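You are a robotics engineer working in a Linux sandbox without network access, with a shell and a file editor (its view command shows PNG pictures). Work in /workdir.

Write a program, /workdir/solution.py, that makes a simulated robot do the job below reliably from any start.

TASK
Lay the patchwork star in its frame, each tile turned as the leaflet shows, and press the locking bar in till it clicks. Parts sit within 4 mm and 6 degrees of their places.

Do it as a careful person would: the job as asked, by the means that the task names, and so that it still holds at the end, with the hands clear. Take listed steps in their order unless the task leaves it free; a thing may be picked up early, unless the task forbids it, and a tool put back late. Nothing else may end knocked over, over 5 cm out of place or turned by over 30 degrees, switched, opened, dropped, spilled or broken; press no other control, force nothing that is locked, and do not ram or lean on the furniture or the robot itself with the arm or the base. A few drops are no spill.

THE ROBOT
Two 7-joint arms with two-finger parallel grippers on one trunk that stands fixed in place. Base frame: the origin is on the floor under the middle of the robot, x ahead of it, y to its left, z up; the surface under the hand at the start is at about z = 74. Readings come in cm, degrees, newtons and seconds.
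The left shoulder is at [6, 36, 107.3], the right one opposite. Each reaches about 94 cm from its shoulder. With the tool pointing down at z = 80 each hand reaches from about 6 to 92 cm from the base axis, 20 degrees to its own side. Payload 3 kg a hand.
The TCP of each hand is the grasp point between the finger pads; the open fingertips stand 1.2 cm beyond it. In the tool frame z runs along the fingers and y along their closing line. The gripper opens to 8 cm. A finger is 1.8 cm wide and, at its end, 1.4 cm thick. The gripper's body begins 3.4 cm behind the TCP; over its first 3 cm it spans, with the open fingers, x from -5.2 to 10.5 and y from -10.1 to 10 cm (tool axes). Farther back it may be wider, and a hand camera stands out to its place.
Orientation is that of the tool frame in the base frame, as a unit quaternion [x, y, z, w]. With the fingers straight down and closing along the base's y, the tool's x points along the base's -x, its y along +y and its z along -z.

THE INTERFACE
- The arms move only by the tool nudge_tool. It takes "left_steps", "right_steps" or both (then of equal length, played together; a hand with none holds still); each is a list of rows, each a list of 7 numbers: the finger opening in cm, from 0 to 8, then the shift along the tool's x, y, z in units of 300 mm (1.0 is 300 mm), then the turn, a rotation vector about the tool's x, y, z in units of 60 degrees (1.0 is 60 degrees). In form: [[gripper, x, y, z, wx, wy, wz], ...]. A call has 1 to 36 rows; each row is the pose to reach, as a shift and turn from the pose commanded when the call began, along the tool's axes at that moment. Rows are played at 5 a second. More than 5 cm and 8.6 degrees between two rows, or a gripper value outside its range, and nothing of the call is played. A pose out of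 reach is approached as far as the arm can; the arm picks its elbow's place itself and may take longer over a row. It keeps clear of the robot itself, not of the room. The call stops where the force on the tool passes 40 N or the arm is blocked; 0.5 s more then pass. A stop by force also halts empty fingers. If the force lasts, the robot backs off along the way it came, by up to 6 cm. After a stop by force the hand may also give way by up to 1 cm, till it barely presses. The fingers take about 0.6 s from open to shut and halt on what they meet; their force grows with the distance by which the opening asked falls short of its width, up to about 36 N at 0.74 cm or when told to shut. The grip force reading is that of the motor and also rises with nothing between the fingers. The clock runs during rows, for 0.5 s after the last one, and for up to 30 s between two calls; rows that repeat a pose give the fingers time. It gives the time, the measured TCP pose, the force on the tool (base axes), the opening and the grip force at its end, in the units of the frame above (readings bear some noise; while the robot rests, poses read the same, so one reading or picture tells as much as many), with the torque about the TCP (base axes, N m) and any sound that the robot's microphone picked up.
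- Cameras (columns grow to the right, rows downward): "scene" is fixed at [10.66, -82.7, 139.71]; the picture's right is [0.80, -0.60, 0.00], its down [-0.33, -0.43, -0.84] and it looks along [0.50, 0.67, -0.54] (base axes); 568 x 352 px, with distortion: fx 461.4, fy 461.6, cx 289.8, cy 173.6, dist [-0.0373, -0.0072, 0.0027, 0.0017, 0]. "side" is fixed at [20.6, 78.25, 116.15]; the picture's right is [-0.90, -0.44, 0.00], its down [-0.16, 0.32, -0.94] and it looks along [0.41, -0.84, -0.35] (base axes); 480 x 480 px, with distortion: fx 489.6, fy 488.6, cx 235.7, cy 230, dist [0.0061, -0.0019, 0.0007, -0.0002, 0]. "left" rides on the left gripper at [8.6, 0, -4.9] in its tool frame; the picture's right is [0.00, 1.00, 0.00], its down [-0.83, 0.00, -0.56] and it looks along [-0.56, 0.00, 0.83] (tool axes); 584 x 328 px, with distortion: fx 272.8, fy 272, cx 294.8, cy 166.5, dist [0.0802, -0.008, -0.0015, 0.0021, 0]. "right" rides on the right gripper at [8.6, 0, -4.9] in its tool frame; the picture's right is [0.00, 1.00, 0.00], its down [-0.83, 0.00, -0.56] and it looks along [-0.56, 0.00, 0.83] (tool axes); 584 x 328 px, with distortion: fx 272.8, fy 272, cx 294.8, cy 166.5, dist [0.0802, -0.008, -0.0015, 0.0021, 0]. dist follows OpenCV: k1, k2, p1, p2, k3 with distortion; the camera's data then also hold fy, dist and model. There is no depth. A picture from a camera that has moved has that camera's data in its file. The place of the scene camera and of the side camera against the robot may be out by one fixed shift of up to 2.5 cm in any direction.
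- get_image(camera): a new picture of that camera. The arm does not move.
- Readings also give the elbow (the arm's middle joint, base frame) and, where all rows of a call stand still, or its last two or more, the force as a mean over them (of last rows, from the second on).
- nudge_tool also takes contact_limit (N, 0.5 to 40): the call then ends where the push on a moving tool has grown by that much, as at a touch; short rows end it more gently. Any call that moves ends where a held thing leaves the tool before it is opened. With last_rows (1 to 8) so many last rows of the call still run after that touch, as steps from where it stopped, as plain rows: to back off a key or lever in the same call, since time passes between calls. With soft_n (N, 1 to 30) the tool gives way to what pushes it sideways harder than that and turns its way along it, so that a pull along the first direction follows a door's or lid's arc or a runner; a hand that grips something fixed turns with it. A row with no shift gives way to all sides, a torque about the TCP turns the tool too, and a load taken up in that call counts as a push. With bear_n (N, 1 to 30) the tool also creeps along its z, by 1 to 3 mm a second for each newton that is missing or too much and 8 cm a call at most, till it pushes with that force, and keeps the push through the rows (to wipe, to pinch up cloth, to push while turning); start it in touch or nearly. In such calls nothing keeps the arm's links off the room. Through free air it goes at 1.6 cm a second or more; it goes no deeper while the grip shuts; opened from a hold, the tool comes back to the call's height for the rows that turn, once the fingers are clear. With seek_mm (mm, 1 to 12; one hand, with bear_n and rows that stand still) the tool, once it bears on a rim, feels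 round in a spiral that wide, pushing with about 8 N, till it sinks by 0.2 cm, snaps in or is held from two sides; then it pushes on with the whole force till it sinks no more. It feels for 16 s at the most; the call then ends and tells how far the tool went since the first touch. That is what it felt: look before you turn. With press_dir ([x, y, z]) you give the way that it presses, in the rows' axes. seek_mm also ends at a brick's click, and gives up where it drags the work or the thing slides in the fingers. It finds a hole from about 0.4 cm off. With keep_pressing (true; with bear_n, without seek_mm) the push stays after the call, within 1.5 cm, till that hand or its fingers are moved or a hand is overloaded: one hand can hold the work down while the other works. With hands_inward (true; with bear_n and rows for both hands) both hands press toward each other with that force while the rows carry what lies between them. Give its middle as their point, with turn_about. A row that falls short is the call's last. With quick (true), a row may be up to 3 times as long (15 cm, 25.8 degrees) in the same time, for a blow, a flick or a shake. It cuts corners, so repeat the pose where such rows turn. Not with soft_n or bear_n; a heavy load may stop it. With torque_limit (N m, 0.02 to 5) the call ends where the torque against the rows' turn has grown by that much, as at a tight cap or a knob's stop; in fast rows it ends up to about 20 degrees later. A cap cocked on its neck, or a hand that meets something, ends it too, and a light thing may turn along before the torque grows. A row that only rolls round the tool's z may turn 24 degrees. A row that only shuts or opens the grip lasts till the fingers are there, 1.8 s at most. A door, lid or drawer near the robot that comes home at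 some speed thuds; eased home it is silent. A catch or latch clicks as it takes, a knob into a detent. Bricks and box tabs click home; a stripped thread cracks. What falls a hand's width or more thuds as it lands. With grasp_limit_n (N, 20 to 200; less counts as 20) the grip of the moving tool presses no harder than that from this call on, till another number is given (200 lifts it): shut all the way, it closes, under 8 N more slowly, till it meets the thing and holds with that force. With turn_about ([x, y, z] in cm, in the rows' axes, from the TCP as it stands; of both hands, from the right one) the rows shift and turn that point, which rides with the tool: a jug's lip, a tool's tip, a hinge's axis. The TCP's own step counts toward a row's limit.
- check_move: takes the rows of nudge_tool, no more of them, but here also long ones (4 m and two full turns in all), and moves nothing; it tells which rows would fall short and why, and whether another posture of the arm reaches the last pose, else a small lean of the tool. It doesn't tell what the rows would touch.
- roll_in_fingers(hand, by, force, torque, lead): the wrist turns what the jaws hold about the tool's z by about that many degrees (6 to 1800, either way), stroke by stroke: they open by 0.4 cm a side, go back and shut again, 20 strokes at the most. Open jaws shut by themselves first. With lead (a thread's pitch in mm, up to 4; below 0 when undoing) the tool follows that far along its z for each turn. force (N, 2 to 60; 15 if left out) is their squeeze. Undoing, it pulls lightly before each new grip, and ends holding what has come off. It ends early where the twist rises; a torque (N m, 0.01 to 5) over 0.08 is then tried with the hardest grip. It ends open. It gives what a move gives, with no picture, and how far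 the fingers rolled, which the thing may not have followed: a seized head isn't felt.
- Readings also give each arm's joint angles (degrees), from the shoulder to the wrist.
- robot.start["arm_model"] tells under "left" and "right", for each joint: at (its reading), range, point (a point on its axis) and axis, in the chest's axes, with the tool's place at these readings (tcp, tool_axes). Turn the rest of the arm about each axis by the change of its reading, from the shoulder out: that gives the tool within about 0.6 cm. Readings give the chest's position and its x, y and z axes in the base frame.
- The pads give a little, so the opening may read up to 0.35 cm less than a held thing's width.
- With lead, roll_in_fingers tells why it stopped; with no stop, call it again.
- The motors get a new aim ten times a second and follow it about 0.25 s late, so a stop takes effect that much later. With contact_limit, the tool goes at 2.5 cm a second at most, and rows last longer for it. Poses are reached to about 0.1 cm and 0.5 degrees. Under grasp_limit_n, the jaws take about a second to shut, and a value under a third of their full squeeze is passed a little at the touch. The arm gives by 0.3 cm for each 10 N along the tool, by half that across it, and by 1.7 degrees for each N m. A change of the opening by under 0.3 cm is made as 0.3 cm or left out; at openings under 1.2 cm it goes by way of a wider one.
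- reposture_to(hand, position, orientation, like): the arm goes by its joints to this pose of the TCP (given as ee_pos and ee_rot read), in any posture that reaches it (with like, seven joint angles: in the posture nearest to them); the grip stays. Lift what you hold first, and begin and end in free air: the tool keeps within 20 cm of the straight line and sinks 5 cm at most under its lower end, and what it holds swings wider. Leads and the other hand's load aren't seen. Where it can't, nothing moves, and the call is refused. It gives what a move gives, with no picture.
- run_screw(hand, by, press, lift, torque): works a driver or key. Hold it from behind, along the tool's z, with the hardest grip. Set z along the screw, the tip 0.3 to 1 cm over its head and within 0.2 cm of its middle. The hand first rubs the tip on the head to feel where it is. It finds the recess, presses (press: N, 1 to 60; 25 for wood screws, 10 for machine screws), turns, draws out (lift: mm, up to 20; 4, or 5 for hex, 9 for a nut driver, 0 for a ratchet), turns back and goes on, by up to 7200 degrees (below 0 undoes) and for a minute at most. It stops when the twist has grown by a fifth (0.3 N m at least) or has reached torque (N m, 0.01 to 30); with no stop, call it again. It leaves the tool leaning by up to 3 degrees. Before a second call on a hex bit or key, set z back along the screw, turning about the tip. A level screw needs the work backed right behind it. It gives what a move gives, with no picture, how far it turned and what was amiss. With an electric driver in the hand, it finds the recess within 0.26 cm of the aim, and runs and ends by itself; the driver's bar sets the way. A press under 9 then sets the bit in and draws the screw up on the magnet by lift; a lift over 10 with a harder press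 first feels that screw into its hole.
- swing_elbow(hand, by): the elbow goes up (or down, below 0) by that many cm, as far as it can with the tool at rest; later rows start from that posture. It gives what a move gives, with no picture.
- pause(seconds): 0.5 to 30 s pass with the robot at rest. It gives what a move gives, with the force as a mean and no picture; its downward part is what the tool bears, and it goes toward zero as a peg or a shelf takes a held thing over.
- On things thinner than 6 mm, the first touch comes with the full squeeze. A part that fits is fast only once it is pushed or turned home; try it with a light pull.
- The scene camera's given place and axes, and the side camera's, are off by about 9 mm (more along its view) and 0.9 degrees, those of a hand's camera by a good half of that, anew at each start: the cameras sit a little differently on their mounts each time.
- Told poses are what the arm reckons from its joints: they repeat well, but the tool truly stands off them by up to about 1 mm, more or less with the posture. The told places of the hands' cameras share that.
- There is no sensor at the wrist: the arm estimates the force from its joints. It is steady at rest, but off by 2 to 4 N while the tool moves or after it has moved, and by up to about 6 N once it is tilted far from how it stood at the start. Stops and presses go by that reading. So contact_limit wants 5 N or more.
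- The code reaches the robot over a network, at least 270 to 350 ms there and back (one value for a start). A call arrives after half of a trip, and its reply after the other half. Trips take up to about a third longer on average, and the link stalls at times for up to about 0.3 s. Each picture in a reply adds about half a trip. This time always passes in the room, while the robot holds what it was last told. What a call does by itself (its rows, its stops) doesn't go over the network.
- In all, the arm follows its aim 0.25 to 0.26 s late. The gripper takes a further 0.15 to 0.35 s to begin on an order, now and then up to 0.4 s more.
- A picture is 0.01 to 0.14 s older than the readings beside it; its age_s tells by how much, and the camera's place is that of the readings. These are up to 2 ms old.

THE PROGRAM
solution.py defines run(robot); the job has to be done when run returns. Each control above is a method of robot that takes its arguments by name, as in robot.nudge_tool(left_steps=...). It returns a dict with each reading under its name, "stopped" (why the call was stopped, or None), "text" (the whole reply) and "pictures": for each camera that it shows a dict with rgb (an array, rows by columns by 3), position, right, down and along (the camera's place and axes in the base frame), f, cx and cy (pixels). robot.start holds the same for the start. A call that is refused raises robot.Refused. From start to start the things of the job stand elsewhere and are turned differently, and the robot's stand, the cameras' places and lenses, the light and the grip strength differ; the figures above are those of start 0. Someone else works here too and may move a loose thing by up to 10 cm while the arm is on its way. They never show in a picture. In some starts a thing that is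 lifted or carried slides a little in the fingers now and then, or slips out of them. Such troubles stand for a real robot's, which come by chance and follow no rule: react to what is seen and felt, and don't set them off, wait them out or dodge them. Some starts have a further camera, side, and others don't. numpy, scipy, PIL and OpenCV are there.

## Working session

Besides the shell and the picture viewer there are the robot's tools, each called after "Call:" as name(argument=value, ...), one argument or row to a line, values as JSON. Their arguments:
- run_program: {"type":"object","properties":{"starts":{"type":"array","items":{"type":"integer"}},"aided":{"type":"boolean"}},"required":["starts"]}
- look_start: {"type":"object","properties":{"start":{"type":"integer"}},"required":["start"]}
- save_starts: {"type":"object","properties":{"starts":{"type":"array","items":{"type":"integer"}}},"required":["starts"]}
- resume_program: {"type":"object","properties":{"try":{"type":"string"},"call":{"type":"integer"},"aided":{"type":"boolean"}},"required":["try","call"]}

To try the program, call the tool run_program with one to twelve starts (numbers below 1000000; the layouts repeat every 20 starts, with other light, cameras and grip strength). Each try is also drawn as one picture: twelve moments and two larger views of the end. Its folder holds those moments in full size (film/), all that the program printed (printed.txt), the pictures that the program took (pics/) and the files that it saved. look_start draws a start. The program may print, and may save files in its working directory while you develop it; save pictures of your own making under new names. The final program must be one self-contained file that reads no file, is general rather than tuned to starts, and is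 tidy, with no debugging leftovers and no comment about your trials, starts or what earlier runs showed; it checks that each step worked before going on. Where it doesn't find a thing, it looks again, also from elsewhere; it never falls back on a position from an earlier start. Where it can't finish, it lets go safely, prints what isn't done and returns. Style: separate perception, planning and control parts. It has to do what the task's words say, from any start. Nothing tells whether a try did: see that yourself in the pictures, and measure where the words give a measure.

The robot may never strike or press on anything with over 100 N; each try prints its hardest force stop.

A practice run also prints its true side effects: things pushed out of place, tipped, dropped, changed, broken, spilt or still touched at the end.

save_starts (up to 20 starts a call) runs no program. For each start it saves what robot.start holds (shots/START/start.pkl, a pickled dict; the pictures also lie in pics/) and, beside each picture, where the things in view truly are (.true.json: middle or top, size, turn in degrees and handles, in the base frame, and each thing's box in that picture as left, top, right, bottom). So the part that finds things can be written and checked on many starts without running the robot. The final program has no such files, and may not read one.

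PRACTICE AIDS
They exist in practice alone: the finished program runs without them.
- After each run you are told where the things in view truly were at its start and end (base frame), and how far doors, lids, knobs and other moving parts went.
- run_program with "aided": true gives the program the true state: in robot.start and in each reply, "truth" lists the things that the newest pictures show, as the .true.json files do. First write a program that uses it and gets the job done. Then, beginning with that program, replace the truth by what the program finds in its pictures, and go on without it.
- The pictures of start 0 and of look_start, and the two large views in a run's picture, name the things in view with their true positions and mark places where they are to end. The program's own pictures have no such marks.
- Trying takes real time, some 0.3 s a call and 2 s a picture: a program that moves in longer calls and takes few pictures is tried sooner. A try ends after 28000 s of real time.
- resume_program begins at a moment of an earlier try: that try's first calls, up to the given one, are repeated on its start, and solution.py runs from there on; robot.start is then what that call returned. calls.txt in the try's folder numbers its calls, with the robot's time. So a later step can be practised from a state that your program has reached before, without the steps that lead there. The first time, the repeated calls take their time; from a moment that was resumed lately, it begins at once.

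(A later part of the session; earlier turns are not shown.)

```bash
cd /workdir/dev/src; cat 30_views.py 32_tiles.py
```

```text
# =============================================================================
# Perception: pictures, colours and edge fitting
# =============================================================================
def ramp(value, low, high):
    return np.clip((value - low) / (high - low), 0.0, 1.0)


def colour_shares(rgb, light):
    """Soft membership of white-balanced colours in the colours of the job."""
    r, g, b = (np.maximum(rgb[..., i], 1.0) for i in range(3))
    green, blue, bright = g / r, b / r, g / light
    hue = (g - b) / np.maximum(r - b, 1.0)
    return {
        "teal": ramp(green, 1.15, 1.45) * ramp(b / g, 0.6, 0.75),
        "magenta": ramp(green, 0.58, 0.45) * ramp(b / g, 0.95, 1.2) * ramp(r / light, 0.9, 1.3),
        "yellow": ramp(b / g, 0.50, 0.38) * ramp(green, 0.62, 0.70) * ramp(bright, 1.0, 1.4),
        "cream": (ramp(blue, 0.62, 0.70) * ramp(green, 1.15, 1.05) * ramp(green, 0.78, 0.85)
                  * ramp(bright, 1.45, 2.0)),
        "paper": ramp(blue, 0.68, 0.76) * ramp(green, 1.15, 1.05) * ramp(bright, 1.2, 1.5),
        "mat": (ramp(blue, 0.80, 0.88) * ramp(blue, 1.35, 1.25) * ramp(abs(g * g / (r * b) - 1), 0.2, 0.12)
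                * ramp(bright, 1.75, 1.45)),
        "beech": ramp(blue, 0.72, 0.60) * ramp(green, 0.55, 0.62) * ramp(b / g, 0.38, 0.48),
        "walnut": (ramp(hue, 0.50, 0.42) * ramp(hue, -0.1, 0.05) * ramp(blue, 0.88, 0.78)
                   * ramp(r / light, 1.9, 1.5)),
    }


class Camera:
    """What is known of one hand camera: its colour cast and its seat on the mount."""

    def __init__(self):
        self.correction = np.eye(4)
        self.greys = []

    def balance(self, rgb):
        """White-balance by the grey mat; also gives the mat's brightness in this light."""
        pixels = rgb[:int(0.75 * len(rgb)):4, ::4].reshape(-1, 3)
        r, g, b = np.maximum(pixels, 1.0).T
        grey = (b / r > 0.9) & (b / r < 1.45) & (abs(g * g / (r * b) - 1) < 0.1) & (g > 35) & (g < 150)
        if grey.mean() > 0.2:
            colour = np.median(pixels[grey], axis=0)
            self.greys.append(colour / colour[1])
        cast = np.median(self.greys, axis=0) if self.greys else np.array([0.97, 1.0, 1.03])
        wood = (b / r < 0.7) & (g / r > 0.62) & (g / r < 0.9)
        samples = np.concatenate([g[grey], g[wood] / 1.65])
        light = np.median(samples) if len(samples) > 200 else 80.0
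        return (rgb / cast).astype(np.float32), float(light)


class View:
    """An undistorted picture of a hand camera, with the place it was taken from."""

    def __init__(self, picture, camera, gap):
        self.camera = camera
        axes = np.column_stack([picture[k] for k in ("right", "down", "along")])
        self.told = pose(picture["position"], Rotation.from_matrix(axes).as_matrix())
        self.focal = np.array([picture["f"], picture.get("fy", picture["f"])], float)
        self.centre = np.array([picture["cx"], picture["cy"]], float)
        raw = np.asarray(picture["rgb"], np.float32)
        self.size = raw.shape[1::-1]
        lens = np.eye(3)
        lens[[0, 1], [0, 1]], lens[:2, 2] = self.focal, self.centre
        distortion = np.asarray(picture.get("dist", np.zeros(5)), float)
        us, vs = cv2.initUndistortRectifyMap(lens, distortion, None, lens, self.size, cv2.CV_32FC1)
        balanced, self.light = camera.balance(raw)
        straight = cv2.remap(balanced, us, vs, cv2.INTER_CUBIC, borderMode=cv2.BORDER_REPLICATE)
        self.rgb = cv2.GaussianBlur(straight, (0, 0), 0.7)
        inside = (us > 1) & (us < self.size[0] - 2) & (vs > 1) & (vs < self.size[1] - 2)
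        self.free = inside.astype(np.uint8)
        for box in finger_boxes(gap):
            self.hide(box.moved(self.tool), 0.25)

    @property
    def pose(self):
        return self.told @ self.camera.correction

    @property
    def eye(self):
        return self.pose[:3, 3]

    @property
    def tool(self):
        return self.told @ inverse(CAMERA_MOUNT)

    def project(self, points):
        local = apply(inverse(self.pose), points)
        return self.centre + self.focal * local[..., :2] / np.maximum(local[..., 2:], 0.05)

    def rays(self, pixels):
        """Directions of pixels in the camera's axes."""
        flat = (pixels - self.centre) / self.focal
        return unit(np.concatenate([flat, np.ones_like(flat[..., :1])], axis=-1))

    def outline(self, box, margin):
        return cv2.convexHull(np.clip(self.project(box.corners(margin)), -9e3, 9e3).astype(np.int32))

    def hide(self, box, margin):
        cv2.fillConvexPoly(self.free, self.outline(box, margin), 0)

    def sample(self, pixels, image=None, method=cv2.INTER_LINEAR):
        image = self.rgb if image is None else image
        grid = np.clip(pixels, -9e3, 9e3).astype(np.float32).reshape(-1, pixels.shape[-2], 2)
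        return cv2.remap(image, grid, None, method).reshape(pixels.shape[:-1] + image.shape[2:])

    def shows(self, points, blockers=()):
        """Which of the points lie in the picture, behind neither fingers nor blockers."""
        seen = self.sample(self.project(points), self.free, cv2.INTER_NEAREST) > 0
        for box in blockers:
            seen &= ~box.blocks(self.eye, points)
        return seen

    def colours_at(self, points):
        return colour_shares(self.sample(self.project(points)), self.light)

    def pixels_per_cm(self, point):
        return self.focal[0] / np.linalg.norm(point - self.eye)


@dataclass
class Sighting:
    """Points on a thing's edges, each seen to lie in a plane through the camera."""
    view: View
    points: np.ndarray
    normals: np.ndarray
    edge_ids: np.ndarray
    tried: int

    def errors(self, thing_pose):
        """Each point's miss in pixels, and how it changes with the poses of thing and camera."""
        camera = self.view.pose
        placed = apply(thing_pose, self.points)
        local = apply(inverse(camera), placed)
        normals = self.normals * (self.view.focal[0] / np.linalg.norm(local, axis=1))[:, None]
        in_base = normals @ camera[:3, :3].T
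        by_thing = np.hstack([in_base, np.cross(placed - thing_pose[:3, 3], in_base)])
        by_camera = -np.hstack([normals, np.cross(local, normals)])
        return (normals * local).sum(1), by_thing, by_camera


@dataclass
class Edge:
    """A straight edge of a thing. `inward` points into the face that `likeness` rates."""
    start: np.ndarray
    end: np.ndarray
    inward: np.ndarray
    likeness: object


def like_colour(colour):
    scale = 0.12 * np.linalg.norm(colour) + 6.0
    return lambda rgb: scale / (scale + np.linalg.norm(rgb - colour, axis=-1))


def like_share(view, colour):
    return lambda rgb: colour_shares(rgb, view.light)[colour]


def like_face(view, p, points, blockers=()):
    """Likeness to the colour that the view shows at these points of a thing."""
    placed = apply(p, points)
    seen = view.shows(placed, blockers)
    if seen.sum() < 3:
        return None
    return like_colour(np.median(view.sample(view.project(placed[seen])), axis=0))


PROFILE_STEP = 0.5
EDGE_PIECES, PIECE_SAMPLES = 4, 7


def trace_edge(view, thing_pose, edge, reach, blockers=()):
    """Look for an edge within `reach` pixels of where the pose puts it.

    Gives how many pieces of it were in sight, and for each piece that was
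    found the point on the thing and the plane in which the camera sees it.
    """
    shares = np.linspace(0.1, 0.9, EDGE_PIECES * PIECE_SAMPLES)
    own = edge.start + shares[:, None] * (edge.end - edge.start)
    points = apply(thing_pose, own)
    pixels = view.project(points)
    seen = view.shows(points, blockers)
    whole = seen.reshape(EDGE_PIECES, -1).all(1)
    if not whole.any():
        return 0, []
    first, last = np.flatnonzero(seen)[[0, -1]]
    along = unit(pixels[last] - pixels[first])
    outward = np.array([along[1], -along[0]])
    inner = view.project(apply(thing_pose, own[first] + 0.2 * edge.inward))
    if (inner - pixels[first]) @ outward > 0:
        outward = -outward

    span = int((reach + 4.5) / PROFILE_STEP)
    offsets = np.arange(-span, span + 1) * PROFILE_STEP
    grid = pixels[:, None] + offsets[:, None] * outward
    like = edge.likeness(view.sample(grid))
    fall = np.zeros_like(like)
    fall[:, 4:-4] = like[:, :-8] - like[:, 8:]
    fall *= view.sample(grid, view.free, cv2.INTER_NEAREST) * seen[:, None]
    ends = np.arange(9, len(offsets) - 9)
    place = np.clip((np.arange(len(own)) - first) / (last - first), 0, 1)
    lines = ends[:, None, None] * (1 - place) + ends[None, :, None] * place
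    scores = fall[np.arange(len(own)), np.rint(lines).astype(int)].sum(-1) / seen.sum()
    best = np.unravel_index(np.argmax(scores), scores.shape)
    if scores[best] < 0.08:
        return whole.sum(), []

    coarse = pixels + ((lines[best] - span) * PROFILE_STEP)[:, None] * outward
    near = np.arange(-8, 9) * PROFILE_STEP
    profiles = view.sample(coarse[:, None] + near[:, None] * outward)
    profiles = np.median(profiles.reshape(EDGE_PIECES, PIECE_SAMPLES, len(near), 3), axis=1)
    steep = np.linalg.norm(profiles[:, 3:] - profiles[:, :-3], axis=-1)
    direction = view.pose[:3, :3].T @ thing_pose[:3, :3] @ (edge.end - edge.start)
    found = []
    for piece in np.flatnonzero(whole):
        peak = 1 + np.argmax(steep[piece, 1:-1])
        before, top, after = steep[piece, peak - 1:peak + 2]
        if top < 5.0 or top < max(before, after):
            continue
        fraction = 0.5 * (before - after) / min(before - 2 * top + after, -1e-6)
        middle = piece * PIECE_SAMPLES + PIECE_SAMPLES // 2
        pixel = coarse[middle] + (near[0] + (peak + 1.5 + fraction) * PROFILE_STEP) * outward
        found.append((own[middle], unit(np.cross(view.rays(pixel), direction))))
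    return whole.sum(), found


def sight(view, thing_pose, edges, reach_cm, blockers=()):
    reach = np.clip(reach_cm * view.pixels_per_cm(thing_pose[:3, 3]), 2.0, 18.0)
    points, normals, ids, tried = [], [], [], 0
    for number, edge in enumerate(edges):
        pieces, found = trace_edge(view, thing_pose, edge, reach, blockers)
        tried += pieces
        for point, normal in found:
            points.append(point)
            normals.append(normal)
            ids.append(number)
    return Sighting(view, np.reshape(points, (-1, 3)), np.reshape(normals, (-1, 3)),
                    np.array(ids, int), tried)


def stepped(p, step):
    """A pose shifted by step[:3] and turned about its origin by step[3:] (radians)."""
    return pose(p[:3, 3] + step[:3], cv2.Rodrigues(step[3:])[0] @ p[:3, :3])


def offset_from(prior, p):
    return np.concatenate([p[:3, 3] - prior[:3, 3],
                           Rotation.from_matrix(p[:3, :3] @ prior[:3, :3].T).as_rotvec()])


def stiffness(spread):
    """Weights of a prior with these spreads (cm along, degrees about the base axes)."""
    return np.diag(1.0 / np.concatenate([spread[:3], np.radians(spread[3:])]) ** 2)


PIXEL_NOISE = 0.35
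FREE = np.array([3.0, 3.0, 1.0, 25.0, 25.0, 40.0])
FLAT = np.array([3.0, 3.0, 0.02, 0.05, 0.05, 40.0])


def robust_weights(errors, width):
    return 1.0 / (1.0 + (errors / width) ** 2) / PIXEL_NOISE ** 2


def solve_pose(start, sightings, prior, weights):
    """The pose that best explains the sightings, held loosely to a prior pose."""
    p = start
    for width in (6.0, 3.0, 1.5, 1.0, 0.8, 0.8):
        normal, slope = weights.copy(), weights @ offset_from(prior, p)
        for sighting in sightings:
            errors, jacobian, _ = sighting.errors(p)
            weighted = jacobian.T * robust_weights(errors, width)
            normal += weighted @ jacobian
            slope += weighted @ errors
        p = stepped(p, -np.linalg.solve(normal, slope))
    return p


@dataclass
class Fit:
    pose: np.ndarray
    sightings: list

    def misses(self):
        return np.abs(np.concatenate([s.errors(self.pose)[0] for s in self.sightings] + [[]]))

    def hits(self):
        return int((self.misses() < 1.2).sum())

    def support(self):
        """The share of the edges in sight that were found where the pose puts them."""
        return self.hits() / max(sum(s.tried for s in self.sightings), 1)


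def fit_edges(views, start, edges_of, spread, reaches, blockers=()):
    """Fit a thing's pose to its edges, narrowing the search from round to round."""
    weights = stiffness(spread) if np.ndim(spread) == 1 else spread
    p, sightings = start, []
    for reach in reaches:
        sightings = [sight(view, p, edges_of(view, p), reach, blockers) for view in views]
        p = solve_pose(p, sightings, start, weights)
    return Fit(p, sightings)


class Plan:
    """A level plane of the room as a picture: rows run along x, columns along y."""

    def __init__(self, xs, ys, z, cell):
        self.cell = cell
        gx, gy = np.meshgrid(np.arange(*xs, cell), np.arange(*ys, cell), indexing="ij")
        self.points = np.stack([gx, gy, np.full_like(gx, z)], axis=-1)

    def shares(self, view, blockers=(), steepest=62.0):
        """Colour shares on the plane, and where the view shows it from well above."""
        seen = view.shows(self.points, blockers)
        seen &= unit(view.eye - self.points)[..., 2] > math.cos(math.radians(steepest))
        shares = view.colours_at(self.points)
        return {k: (v * seen).astype(np.float32) for k, v in shares.items()}, seen.astype(np.float32)

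    def mosaic(self, views, colour, blockers=(), steepest=62.0):
        """One colour's share on the plane as the mean over views, and where any view shows it."""
        total, count = np.zeros((2,) + self.points.shape[:2], np.float32)
        for view in views:
            shares, seen = self.shares(view, blockers, steepest)
            total += shares[colour]
            count += seen
        return total / np.maximum(count, 1), (count > 0).astype(np.float32)

    def largest_patch(self, mosaic, narrowest):
        """The pose and half sizes of the rectangle round a colour's largest patch, or None."""
        kernel = np.ones((2 * int(narrowest / self.cell) + 1,) * 2, np.uint8)
        mask = cv2.morphologyEx((mosaic[0] > 0.5).astype(np.uint8), cv2.MORPH_OPEN, kernel)
        count, labels, stats, _ = cv2.connectedComponentsWithStats(mask)
        if count < 2:
            return None
        points = self.points[labels == 1 + np.argmax(stats[1:, cv2.CC_STAT_AREA])]
        middle, size, angle = cv2.minAreaRect(points[:, :2].astype(np.float32))
        return level_pose((*middle, points[0, 2]), angle), (np.array(size) + self.cell) / 2

    def best_match(self, mosaic, radius, yaws, stencils):
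        """The level pose at which the colour best fills one stencil and avoids another."""
        share, seen = mosaic
        best = (0.0, None)
        for yaw in yaws:
            inside, outside = stencils(*self.stencil_axes(radius, yaw))
            score = (mean_under(share, inside) / np.maximum(mean_under(seen, inside), 0.7)
                     - mean_under(share, outside) / np.maximum(mean_under(seen, outside), 0.3))
            cell = np.unravel_index(np.argmax(score), score.shape)
            if score[cell] > best[0]:
                best = (score[cell], level_pose(self.points[cell], yaw))
        return best

    def stencil_axes(self, radius, yaw):
        """The coordinates of a square stencil's cells in axes turned by yaw."""
        steps = np.arange(-int(radius / self.cell), int(radius / self.cell) + 1) * self.cell
        gx, gy = np.meshgrid(steps, steps, indexing="ij")
        c, s = math.cos(math.radians(yaw)), math.sin(math.radians(yaw))
        return c * gx + s * gy, c * gy - s * gx


def mean_under(image, stencil):
    kernel = stencil.astype(np.float32) / stencil.sum()
    return cv2.filter2D(image, -1, kernel, borderType=cv2.BORDER_CONSTANT)


# =============================================================================
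# Perception: tiles
# =============================================================================
@dataclass(eq=False)
class Tile:
    kind: str
    pose: np.ndarray

    def box(self):
        return Box(self.pose, TILE_HALF)


def face_points(sign):
    """Points inside the tile's first (sign 1) or second (sign -1) triangle."""
    steps = np.linspace(-1.75, 1.75, 9)
    return np.array([(a, b, TILE_HALF[2]) for a in steps for b in steps if sign * (a + b) > 0.6])


FACE_POINTS = (face_points(1), face_points(-1))
SURROUND = np.array([rotation(Z, a) @ (2.6, b, TILE_HALF[2])
                     for a in (0, 90, 180, 270) for b in np.linspace(-1.8, 1.8, 7)])


def tile_edges(kind):
    """The edges of a tile's top, each rated by the colour that the view shows beside it."""
    def edges_of(view, p):
        corners = np.array([(1, -1, 1), (1, 1, 1), (-1, 1, 1), (-1, -1, 1)]) * TILE_HALF
        likeness = []
        for points, colour in zip(FACE_POINTS, TILE_COLOURS[kind]):
            placed = apply(p, points)
            seen = view.shows(placed)
            if seen.sum() < 4:
                return []
            rgb = view.sample(view.project(placed[seen]))
            share = colour_shares(rgb, view.light)[colour]
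            likeness.append(like_colour(np.median(rgb[share >= 0.8 * share.max()], axis=0)))
        edges = [Edge(corners[i], corners[(i + 1) % 4], inward, likeness[i // 2])
                 for i, inward in enumerate((-X, -Y, X, Y))]
        if kind != "plain":
            edges.append(Edge(corners[0], corners[2], -unit(X + Y), likeness[1]))
        return edges
    return edges_of


def print_match(view, kind, p, blockers=()):
    """How well a tile's top shows the colours of its kind; None if it is out of sight."""
    matches = []
    for points, colour in zip(FACE_POINTS, TILE_COLOURS[kind]):
        placed = apply(p, points)
        seen = view.shows(placed, blockers)
        if seen.sum() < 6:
            return None
        matches.append(view.colours_at(placed[seen])[colour].mean())
    return min(matches)


def spot_tiles(view, xs, ys, top_z, blockers=()):
    """Rough places of tiles in one view, by matching their prints on a level plane."""
    plan = Plan(xs, ys, top_z, 0.3)
    shares, seen = plan.shares(view, blockers)
    colours = ("cream", "teal", "magenta", "yellow")
    radius = np.hypot(*plan.stencil_axes(4.3, 0))
    filled = mean_under(np.max([shares[k] for k in colours], axis=0), radius < 2.0)
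    cells = np.nonzero((filled > 0.5) & (mean_under(seen, radius < 2.7) > 0.9))
    patches = {k: np.lib.stride_tricks.sliding_window_view(np.pad(shares[k], len(radius) // 2), radius.shape)
               [cells].reshape(-1, radius.size) for k in colours}
    options, scores = [], []
    for yaw in range(0, 90, 10):
        a, b = (c.ravel() for c in plan.stencil_axes(4.3, yaw))
        size = np.maximum(abs(a), abs(b))
        halves = [(size < 2.05) & (d > 0.2) for d in (a + b, b - a, -a - b, a - b)]
        stencils = np.array(halves + [(size > 2.35) & (size < 3.0)], np.float32).T
        means = {k: (patches[k] @ stencils / stencils.sum(0)).T for k in colours}
        for kind, (first, second) in TILE_COLOURS.items():
            around = (means[first][4] + means[second][4]) / 2
            for quarter in range(1 if kind == "plain" else 4):
                one, two = means[first][quarter], means[second][(quarter + 2) % 4]
                scores.append((one + two) / 4 + np.minimum(one, two) / 2 - around)
                options.append((kind, yaw + 90 * quarter))
    best, choice, points = np.max(scores, axis=0), np.argmax(scores, axis=0), plan.points[cells]
    spots = []
    while best.max(initial=0) > 0.35:
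        cell = np.argmax(best)
        kind, yaw = options[choice[cell]]
        spots.append(Tile(kind, level_pose(points[cell] - TILE_HALF[2] * Z, yaw)))
        best[np.linalg.norm(points - points[cell], axis=1) < 3.4] = 0
    return spots


def fit_tile(view, tile, spread=FREE, reaches=(0.8, 0.4, 0.15), blockers=()):
    return fit_edges([view], tile.pose, tile_edges(tile.kind), spread, reaches, blockers)


def shows_tile(view, p, blockers=()):
    """Whether a tile at this pose has its whole top in the picture and turned to the camera."""
    corners = apply(p, CUBE_CORNERS[1::2] * (TILE_HALF + [0.1, 0.1, 0]))
    return view.shows(corners, blockers).all() and unit(view.eye - p[:3, 3]) @ p[:3, 2] > 0.45


def confirms(view, kind, fit):
    """Whether edges and print bear out a loose tile; a plain one must stand out all round."""
    if kind == "plain" and view.colours_at(apply(fit.pose, SURROUND))["cream"].mean() > 0.3:
        return False
    return (fit.support() >= 0.75 and fit.hits() >= 11
            and (print_match(view, kind, fit.pose) or 0) > 0.55)


def detect_tiles(view, xs, ys, top_z, blockers=()):
    """The tiles that one view shows whole, each with the fit of its edges."""
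    found = []
    for spot in spot_tiles(view, xs, ys, top_z, blockers):
        fit = fit_tile(view, spot)
        if not confirms(view, spot.kind, fit):
            fit = fit_tile(view, Tile(spot.kind, fit.pose))
        if confirms(view, spot.kind, fit) and shows_tile(view, fit.pose):
            found.append((Tile(spot.kind, fit.pose), fit))
    return found


def turned_like(tile, p):
    """A tile's pose; of a plain tile's four equal poses, the one nearest to p."""
    turns = (0, 90, 180, 270) if tile.kind == "plain" else (0,)
    return min((tile.pose @ turn(Z, a) for a in turns), key=lambda q: separation(q, p)[1])


def squared(p, axis, direction):
    """The pose turned the least that lays one of its axes along a direction, either way."""
    own = p[:3, axis]
    swing = np.cross(own, direction * np.sign(own @ direction))
    angle = math.degrees(math.asin(min(np.linalg.norm(swing), 1.0)))
    return pose(p[:3, 3], rotation(unit(swing), angle) @ p[:3, :3])


def measure_held(view, kind, expected):
    """A tile's pose between the fingers, in the tool's axes; None if the view doesn't bear it out."""
    tool = view.tool
    flush = squared(expected, int(np.argmax(abs(expected[1, :2]))), Y)
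    flush[1, 3] = 0.0
    trials = [(flush, (0.4, 0.05, 0.3, 0.5, 6.0, 0.5))]
    if separation(flush, expected)[1] > 3:
        trials += [(blend(flush, expected, k), (0.5, 0.1, 0.4, 4.0, 6.0, 8.0)) for k in (0.5, 1.0)]
    to_tool = np.kron(np.eye(2), tool[:3, :3].T)
    fits = [fit_tile(view, Tile(kind, tool @ start), to_tool.T @ stiffness(np.array(spread)) @ to_tool,
                     (0.6, 0.3, 0.12)) for start, spread in trials]
    best = max(fits, key=Fit.hits)
    return inverse(tool) @ best.pose if best.hits() >= 4 and best.support() > 0.6 else None
```

```bash
cd /workdir/dev/src; cat 34_frame.py 36_bar.py 37_calibration.py 38_scene.py
```

```text
# =============================================================================
# Perception: frame, leaflet, mat and tray
# =============================================================================
def frame_lines():
    """The top edges of the walls and the floor's open edge: (start, end, inward)."""
    near, inner, outer, top = FRAME_NEAR, FRAME_INNER, FRAME_OUTER, FRAME_WALL
    lines = [((outer, -outer, top), (outer, outer, top), -X),
             ((inner, -inner, top), (inner, inner, top), X),
             ((near, -inner, 0), (near, 0, 0), X), ((near, 0, 0), (near, inner, 0), X)]
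    for side in (-1, 1):
        for a, b in ((near, 0), (0, inner)):
            lines.append(((a, side * outer, top), (b, side * outer, top), -side * Y))
            lines.append(((a, side * inner, top), (b, side * inner, top), side * Y))
        lines.append(((near, side * inner, top), (near, side * outer, top), X))
    return [(np.array(a, float), np.array(b, float), inward) for a, b, inward in lines]


def frame_edges(blockers):
    def edges_of(view, p):
        edges = []
        for start, end, inward in frame_lines():
            beside = np.linspace(start, end, 12)[1:-1] + 0.5 * inward
            likeness = like_face(view, p, beside, blockers)
            if likeness:
                edges.append(Edge(start, end, inward, likeness))
        return edges
    return edges_of


def spot_frame(views, xs, ys, floor_z, blockers=()):
    """The frame's rough pose: a square of wood with the mat all round it."""
    plan = Plan(xs, ys, floor_z + FRAME_WALL / 2, 0.35)

    def stencils(a, b):
        beyond = np.maximum(np.maximum(a, abs(b)) - FRAME_OUTER, FRAME_NEAR - a)
        return (beyond < 0) & (beyond > -1.3), (beyond > 0.2) & (beyond < 1.6)

    score, p = plan.best_match(plan.mosaic(views, "beech", blockers), 17.0, np.arange(-30, 31, 2), stencils)
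    return p @ shift(z=-FRAME_WALL / 2) if score > 0.45 else None


def fit_frame(views, start, spread=FLAT, reaches=(0.5, 0.25, 0.1), blockers=()):
    return fit_edges(views, start, frame_edges(blockers), spread, reaches, blockers)


def find_leaflet(views, xs, ys, table_z):
    """The leaflet's pose, from the foot line of its paper and then its side edges."""
    plan = Plan(xs, ys, table_z + MAT_THICKNESS, 0.5)
    half = LEAFLET_WIDTH / 2

    def stencils(a, b):
        before = (a < -0.5) & (a > -2.5) & (abs(b) < half)
        beside = (a > -0.5) & (a < 2.0) & (abs(b) > half + 0.5) & (abs(b) < half + 6)
        return (a > 0) & (a < 1.5) & (abs(b) < half), before | beside

    score, p = plan.best_match(plan.mosaic(views, "paper"), 28.0, np.arange(-20, 21, 2), stencils)
    if score < 0.45:
        return None

    def edges_of(view, _):
        up = rotation(Y, LEAFLET_LEAN) @ Z
        return [Edge(side * half * Y + low * up, side * half * Y + (low + 7) * up, -side * Y,
                     like_share(view, "paper")) for side in (-1, 1) for low in (1, 8)]

    spread = np.array([0.5, 1.0, 0.02, 0.05, 0.05, 1.5])
    return fit_edges(views, p @ shift(x=0.7, z=-MAT_THICKNESS), edges_of, spread, (1.5, 0.6)).pose


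def find_mat(views, xs, ys, table_z, blockers=()):
    plan = Plan(xs, ys, table_z + MAT_THICKNESS, 0.25)
    patch = plan.largest_patch(plan.mosaic(views, "mat", blockers, 50.0), 0.6)
    if patch is None:
        return None
    half_height = MAT_THICKNESS / 2
    return Box(patch[0] @ shift(z=-half_height), np.append(patch[1], half_height))


def find_tray(views, xs, ys, table_z, blockers=()):
    plan = Plan(xs, ys, table_z + TRAY_HEIGHT / 2, 0.5)
    patch = plan.largest_patch(plan.mosaic(views, "magenta", blockers), 2.5)
    return patch and Box(patch[0], np.append(patch[1] + 1.2, TRAY_HEIGHT / 2))


# =============================================================================
# Perception: the locking bar
# =============================================================================
def box_edges(half, eye):
    """A box's edges as seen from the eye: (start, end, inward, face normal, on the outline)."""
    axes = np.eye(3)
    for run in range(3):
        i, j = (k for k in range(3) if k != run)
        for si, sj in itertools.product((-1, 1), repeat=2):
            middle = si * half[i] * axes[i] + sj * half[j] * axes[j]
            normals = (si * axes[i], sj * axes[j])
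            facing = [unit(eye - middle) @ n for n in normals]
            front = int(np.argmax(facing))
            if facing[front] > 0.1:
                yield (middle - half[run] * axes[run], middle + half[run] * axes[run],
                       -normals[1 - front], normals[front], facing[1 - front] < 0.03)


def bar_edges(with_ridges):
    def edges_of(view, p):
        edges = []
        for start, end, inward, _, on_outline in box_edges(BAR_HALF, apply(inverse(p), view.eye)):
            parts = 2 if np.linalg.norm(end - start) > 5 else 1
            stops = np.linspace(start, end, parts + 1)
            for a, b in zip(stops, stops[1:]):
                if on_outline:
                    edges.append(Edge(a, b, inward, like_share(view, "walnut")))
                elif with_ridges:
                    likeness = like_face(view, p, np.linspace(a, b, 9)[1:-1] + 0.35 * inward)
                    if likeness:
                        edges.append(Edge(a, b, inward, likeness))
        return edges
    return edges_of


def spot_bar(views, xs, ys, z, blockers=()):
    """The bar's rough place, taken to lie level: a strip of dark wood of its length."""
    plan = Plan(xs, ys, z, 0.35)

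    def stencils(a, b):
        inside = (abs(a) < BAR_HALF[0]) & (abs(b) < 0.8)
        flanks = (abs(a) < BAR_HALF[0]) & (abs(b) > 2.2) & (abs(b) < 3.0)
        tips = (abs(a) > BAR_HALF[0] + 0.7) & (abs(a) < BAR_HALF[0] + 2.5) & (abs(b) < 1.5)
        return inside, flanks | tips

    score, p = plan.best_match(plan.mosaic(views, "walnut", blockers), 12.0, np.arange(-90, 90, 3), stencils)
    return p if score > 0.45 else None


def peg_points(p):
    """Points on the outer part of each peg's axis."""
    return [apply(p, [(x, 0, -BAR_HALF[2] - PEG_LENGTH * k) for k in (0.5, 0.75, 1.0)]) for x in (-PEG_X, PEG_X)]


def peg_evidence(views, p, blockers=()):
    """Mean contrast between where the pegs would show and the same spots further along the bar."""
    body = [Box(p, BAR_HALF), *blockers]
    contrasts = []
    for view in views:
        for points in peg_points(p):
            trio = np.stack([points + k * 1.1 * p[:3, 0] for k in (0, -1, 1)])
            seen = view.shows(trio, body).all(0)
            if seen.any():
                peg, before, after = np.log(view.sample(view.project(trio[:, seen])) + 8.0)
                apart = np.minimum(np.linalg.norm(peg - before, axis=1), np.linalg.norm(peg - after, axis=1))
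                contrasts.append(min(np.mean(apart - 0.5 * np.linalg.norm(before - after, axis=1)), 0.6))
    return contrasts


def fit_bar(views, start, spread, reaches=(0.3, 0.12), blockers=()):
    return fit_edges(views, start, bar_edges(True), spread, reaches, blockers)


# =============================================================================
# Perception: the cameras' seats, from tiles seen in many views
# =============================================================================
MOUNT_SPREAD = np.array([0.5, 0.5, 0.5, 0.6, 0.6, 0.6])


def gather_tiles(views, xs, ys, top_z, blockers):
    """Each tile that the views show, with all its sightings."""
    seen = [pair for view in views for pair in detect_tiles(view, xs, ys, top_z, blockers)]
    seen.sort(key=lambda pair: np.linalg.norm(pair[1].sightings[0].view.eye - pair[0].pose[:3, 3]))
    sightings = {}
    for tile, fit in seen:
        same = [known for known in sightings if np.linalg.norm((known.pose - tile.pose)[:2, 3]) < 3.3]
        if not same:
            sightings[tile] = fit.sightings
        elif same[0].kind == tile.kind:
            tile.pose = turned_like(tile, same[0].pose)
            if abs(wrap(yaw_of(tile.pose) - yaw_of(same[0].pose))) < 12:
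                sightings[same[0]] += fit_tile(fit.sightings[0].view, tile, reaches=(0.15,)).sightings
    return sightings


def adjust_bundle(sightings, cameras, table_z, levels):
    """Fit all tiles, the cameras' seats and the table's height together; gives that height.

    `levels` tells for the tiles that lie flat how high their middles are over the table.
    """
    tiles = list(sightings)
    priors = [level_pose(tile.pose[:3, 3], yaw_of(tile.pose)) for tile in tiles]
    size = 6 * (len(tiles) + len(cameras)) + 1
    blocks = {thing: np.arange(6 * k, 6 * k + 6) for k, thing in enumerate(tiles + cameras)}
    for width in (20.0, 10.0, 5.0, 3.0, 2.0, 1.5, 1.0, 1.0):
        normal, slope = np.zeros((size, size)), np.zeros(size)

        def add(columns, jacobian, weights, errors):
            normal[np.ix_(columns, columns)] += jacobian.T @ weights @ jacobian
            slope[columns] += jacobian.T @ weights @ errors

        add([-1], np.eye(1), np.eye(1), [table_z - TABLE_Z])
        for camera in cameras:
            add(blocks[camera], np.eye(6), stiffness(MOUNT_SPREAD), offset_from(np.eye(4), camera.correction))
        for tile, prior in zip(tiles, priors):
            prior[2, 3] = table_z + levels.get(tile, MAT_THICKNESS + TILE_HALF[2])
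            add(np.append(blocks[tile], -1), np.column_stack([np.eye(6), -np.eye(6)[2]]),
                stiffness(FLAT if tile in levels else FREE), offset_from(prior, tile.pose))
            for sighting in sightings[tile]:
                errors, by_tile, by_camera = sighting.errors(tile.pose)
                add(np.append(blocks[tile], blocks[sighting.view.camera]), np.hstack([by_tile, by_camera]),
                    np.diag(robust_weights(errors, width)), errors)
        step = -np.linalg.solve(normal, slope)
        table_z += step[-1]
        for tile in tiles:
            tile.pose = stepped(tile.pose, step[blocks[tile]])
        for camera in cameras:
            camera.correction = camera.correction @ stepped(np.eye(4), step[blocks[camera]])
    return table_z


def calibrate(sightings, cameras, table_z):
    """Adjust freely first, then again with the level tiles held to the mat or the table."""
    adjust_bundle(sightings, cameras, table_z, {})
    heights = {tile: tile.pose[2, 3] for tile in sightings if tilt_of(tile.pose) < 3.5}
    if not heights:
        return table_z
    on_mat = np.percentile(list(heights.values()), 65)
    levels = {tile: TILE_HALF[2] + (MAT_THICKNESS if z > on_mat - 0.5 else 0.0)
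              for tile, z in heights.items() if min(abs(z - on_mat), abs(z - on_mat + MAT_THICKNESS)) < 0.3}
    return adjust_bundle(sightings, cameras, on_mat - MAT_THICKNESS - TILE_HALF[2], levels)


# =============================================================================
# Perception: the scene as the pictures have shown it so far
# =============================================================================
SEARCH_XS, SEARCH_YS = (30.0, 105.0), (-80.0, 65.0)
TRACKING = np.array([0.6, 0.6, 0.3, 4.0, 4.0, 8.0])
FRAME_TRACKING = np.array([0.1, 0.1, 0.02, 0.05, 0.05, 0.3])


def window(point, radius):
    return (point[0] - radius, point[0] + radius), (point[1] - radius, point[1] + radius)


class Scene:
    def __init__(self):
        self.table_z = TABLE_Z
        self.frame = self.leaflet = self.mat = self.tray = self.bar = None
        self.loose = []
        self.laid = {}

    @property
    def tile_top_z(self):
        return self.table_z + MAT_THICKNESS + TILE_HEIGHT

    def laid_boxes(self):
        return [Box(self.frame @ p, TILE_HALF) for p in self.laid.values()]

    def screens(self):
        """What hides the table from the cameras, and may itself look like tiles."""
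        return ([] if self.leaflet is None else leaflet_boxes(self.leaflet)) + self.laid_boxes()

    def blockers(self):
        bar = [] if self.bar is None else [Box(self.bar, BAR_HALF + 0.2)]
        return self.screens() + bar + [tile.box() for tile in self.loose]

    def room(self, without=None):
        """Everything that a hand has to keep clear of."""
        boxes = [Box.spanning((0, 200), (-200, 200), (self.table_z - 10, self.table_z))]
        boxes += [box for box in (self.mat, self.tray) if box is not None]
        if self.leaflet is not None:
            boxes += [Box(box.pose, box.half + 0.6) for box in leaflet_boxes(self.leaflet)]
        if self.frame is not None:
            boxes += frame_boxes(self.frame) + self.laid_boxes()
        if self.bar is not None and without is not self.bar:
            boxes.append(Box(self.bar, BAR_HALF + [0.1, 0.25, 0.25]))
        return Solids(boxes + [tile.box() for tile in self.loose if tile is not without])

    def ground(self, point, radius=0.0):
        """The height of the level surface under a disc; None where it spans a step."""
        floor = Box.spanning((FRAME_NEAR, FRAME_INNER), (-FRAME_INNER, FRAME_INNER), (-1, 0)).moved(self.frame)
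        for box, rim in ((floor, FRAME_OUTER - FRAME_INNER), (self.mat, 0.0)):
            beyond = (abs(apply(inverse(box.pose), point)) - box.half)[:2].max()
            if beyond <= -radius:
                return box.pose[2, 3] + box.half[2]
            if beyond < radius + rim:
                return None
        return self.table_z

    def find_fixtures(self, views):
        """Find the frame, the leaflet, the mat and the tray; tells whether frame and mat are known."""
        floor_z = self.table_z + MAT_THICKNESS + FRAME_BASE
        rough = spot_frame(views, SEARCH_XS, (-45, 45), floor_z)
        if rough is None:
            return False
        self.frame = fit_frame(views, rough, reaches=(1.0, 0.5, 0.25, 0.1), blockers=self.blockers()).pose
        x, y = self.frame[:2, 3]
        leaflet = find_leaflet(views, (x + 8, x + 28), (y - 45, y + 45), self.table_z)
        self.leaflet = self.leaflet if leaflet is None else leaflet
        self.mat = find_mat(views, SEARCH_XS, SEARCH_YS, self.table_z, self.screens()) or self.mat
        self.tray = find_tray(views, SEARCH_XS, SEARCH_YS, self.table_z, self.screens()) or self.tray
        return self.mat is not None

    def find_tiles(self, views, cameras):
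        """Find the loose tiles in many views and, by them, the seats of the cameras."""
        sightings = gather_tiles(views, SEARCH_XS, SEARCH_YS, self.tile_top_z, self.screens())
        if cameras:
            self.table_z = calibrate(sightings, cameras, self.table_z)
        self.loose = list(sightings)
        for tile in self.loose:
            if len(sightings[tile]) == 1 or not cameras:
                self.settle(tile, sightings[tile][0].view)

    def settle(self, tile, view):
        """Lay a tile that is all but level flat on what is under it, if the view agrees."""
        ground = self.ground(tile.pose[:3, 3])
        if ground is None or tilt_of(tile.pose) > 6 or abs(tile.pose[2, 3] - ground - TILE_HALF[2]) > 0.7:
            return
        way = tile.pose[:3, 3] - view.eye
        middle = view.eye + way * (ground + TILE_HALF[2] - view.eye[2]) / way[2]
        fit = fit_tile(view, Tile(tile.kind, level_pose(middle, yaw_of(tile.pose))), FLAT, (0.3, 0.15))
        if fit.support() > 0.85:
            tile.pose = fit.pose

    def update_tiles(self, view, around, radius):
        """Bring the loose tiles near a point up to date with a view."""
        unseen, seen = [], []
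        for tile in list(self.loose):
            near = np.linalg.norm((tile.pose[:3, 3] - around)[:2]) < radius
            if not near or not shows_tile(view, tile.pose, self.screens()):
                unseen.append(tile)
                continue
            fit = fit_tile(view, tile, TRACKING)
            if confirms(view, tile.kind, fit):
                tile.pose = fit.pose
                self.settle(tile, view)
                seen.append(tile)
            else:
                self.loose.remove(tile)
        known = self.screens() + [tile.box() for tile in seen]
        for tile, _ in detect_tiles(view, *window(around, radius + 4), self.tile_top_z, known):
            def distance(other):
                return np.linalg.norm((other.pose - tile.pose)[:3, 3])
            if any(distance(other) < 1.7 for other in seen):
                continue
            self.settle(tile, view)
            rivals = [other for other in unseen if other in self.loose
                      and (distance(other) < 3.0 or other.kind == tile.kind and self.missing(tile.kind) <= 0)]
            if rivals:
                self.loose.remove(min(rivals, key=distance))
            self.loose.append(tile)

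    def missing(self, kind):
        """How many tiles of a kind are neither laid nor known to lie about."""
        return (sum(cell.kind == kind and cell not in self.laid for cell in CELLS)
                - sum(tile.kind == kind for tile in self.loose))

    def track_frame(self, views):
        """Refine the frame's pose; False if the views show it isn't there any more."""
        fit = fit_frame(views, self.frame, FRAME_TRACKING, (0.3, 0.12), self.blockers())
        if sum(sighting.tried for sighting in fit.sightings) < 8:
            return True
        if fit.support() > 0.6:
            self.frame = fit.pose
        return fit.support() > 0.45

    def measure_laid(self, view, cell, expected):
        """A tile's pose in the frame, looked for near an expected one; None if it isn't there."""
        fit = fit_tile(view, Tile(cell.kind, self.frame @ expected), FLAT, (0.7, 0.3, 0.12))
        if fit.hits() >= 6 and (print_match(view, cell.kind, fit.pose) or 0) > 0.55:
            return inverse(self.frame) @ fit.pose
        return None
```

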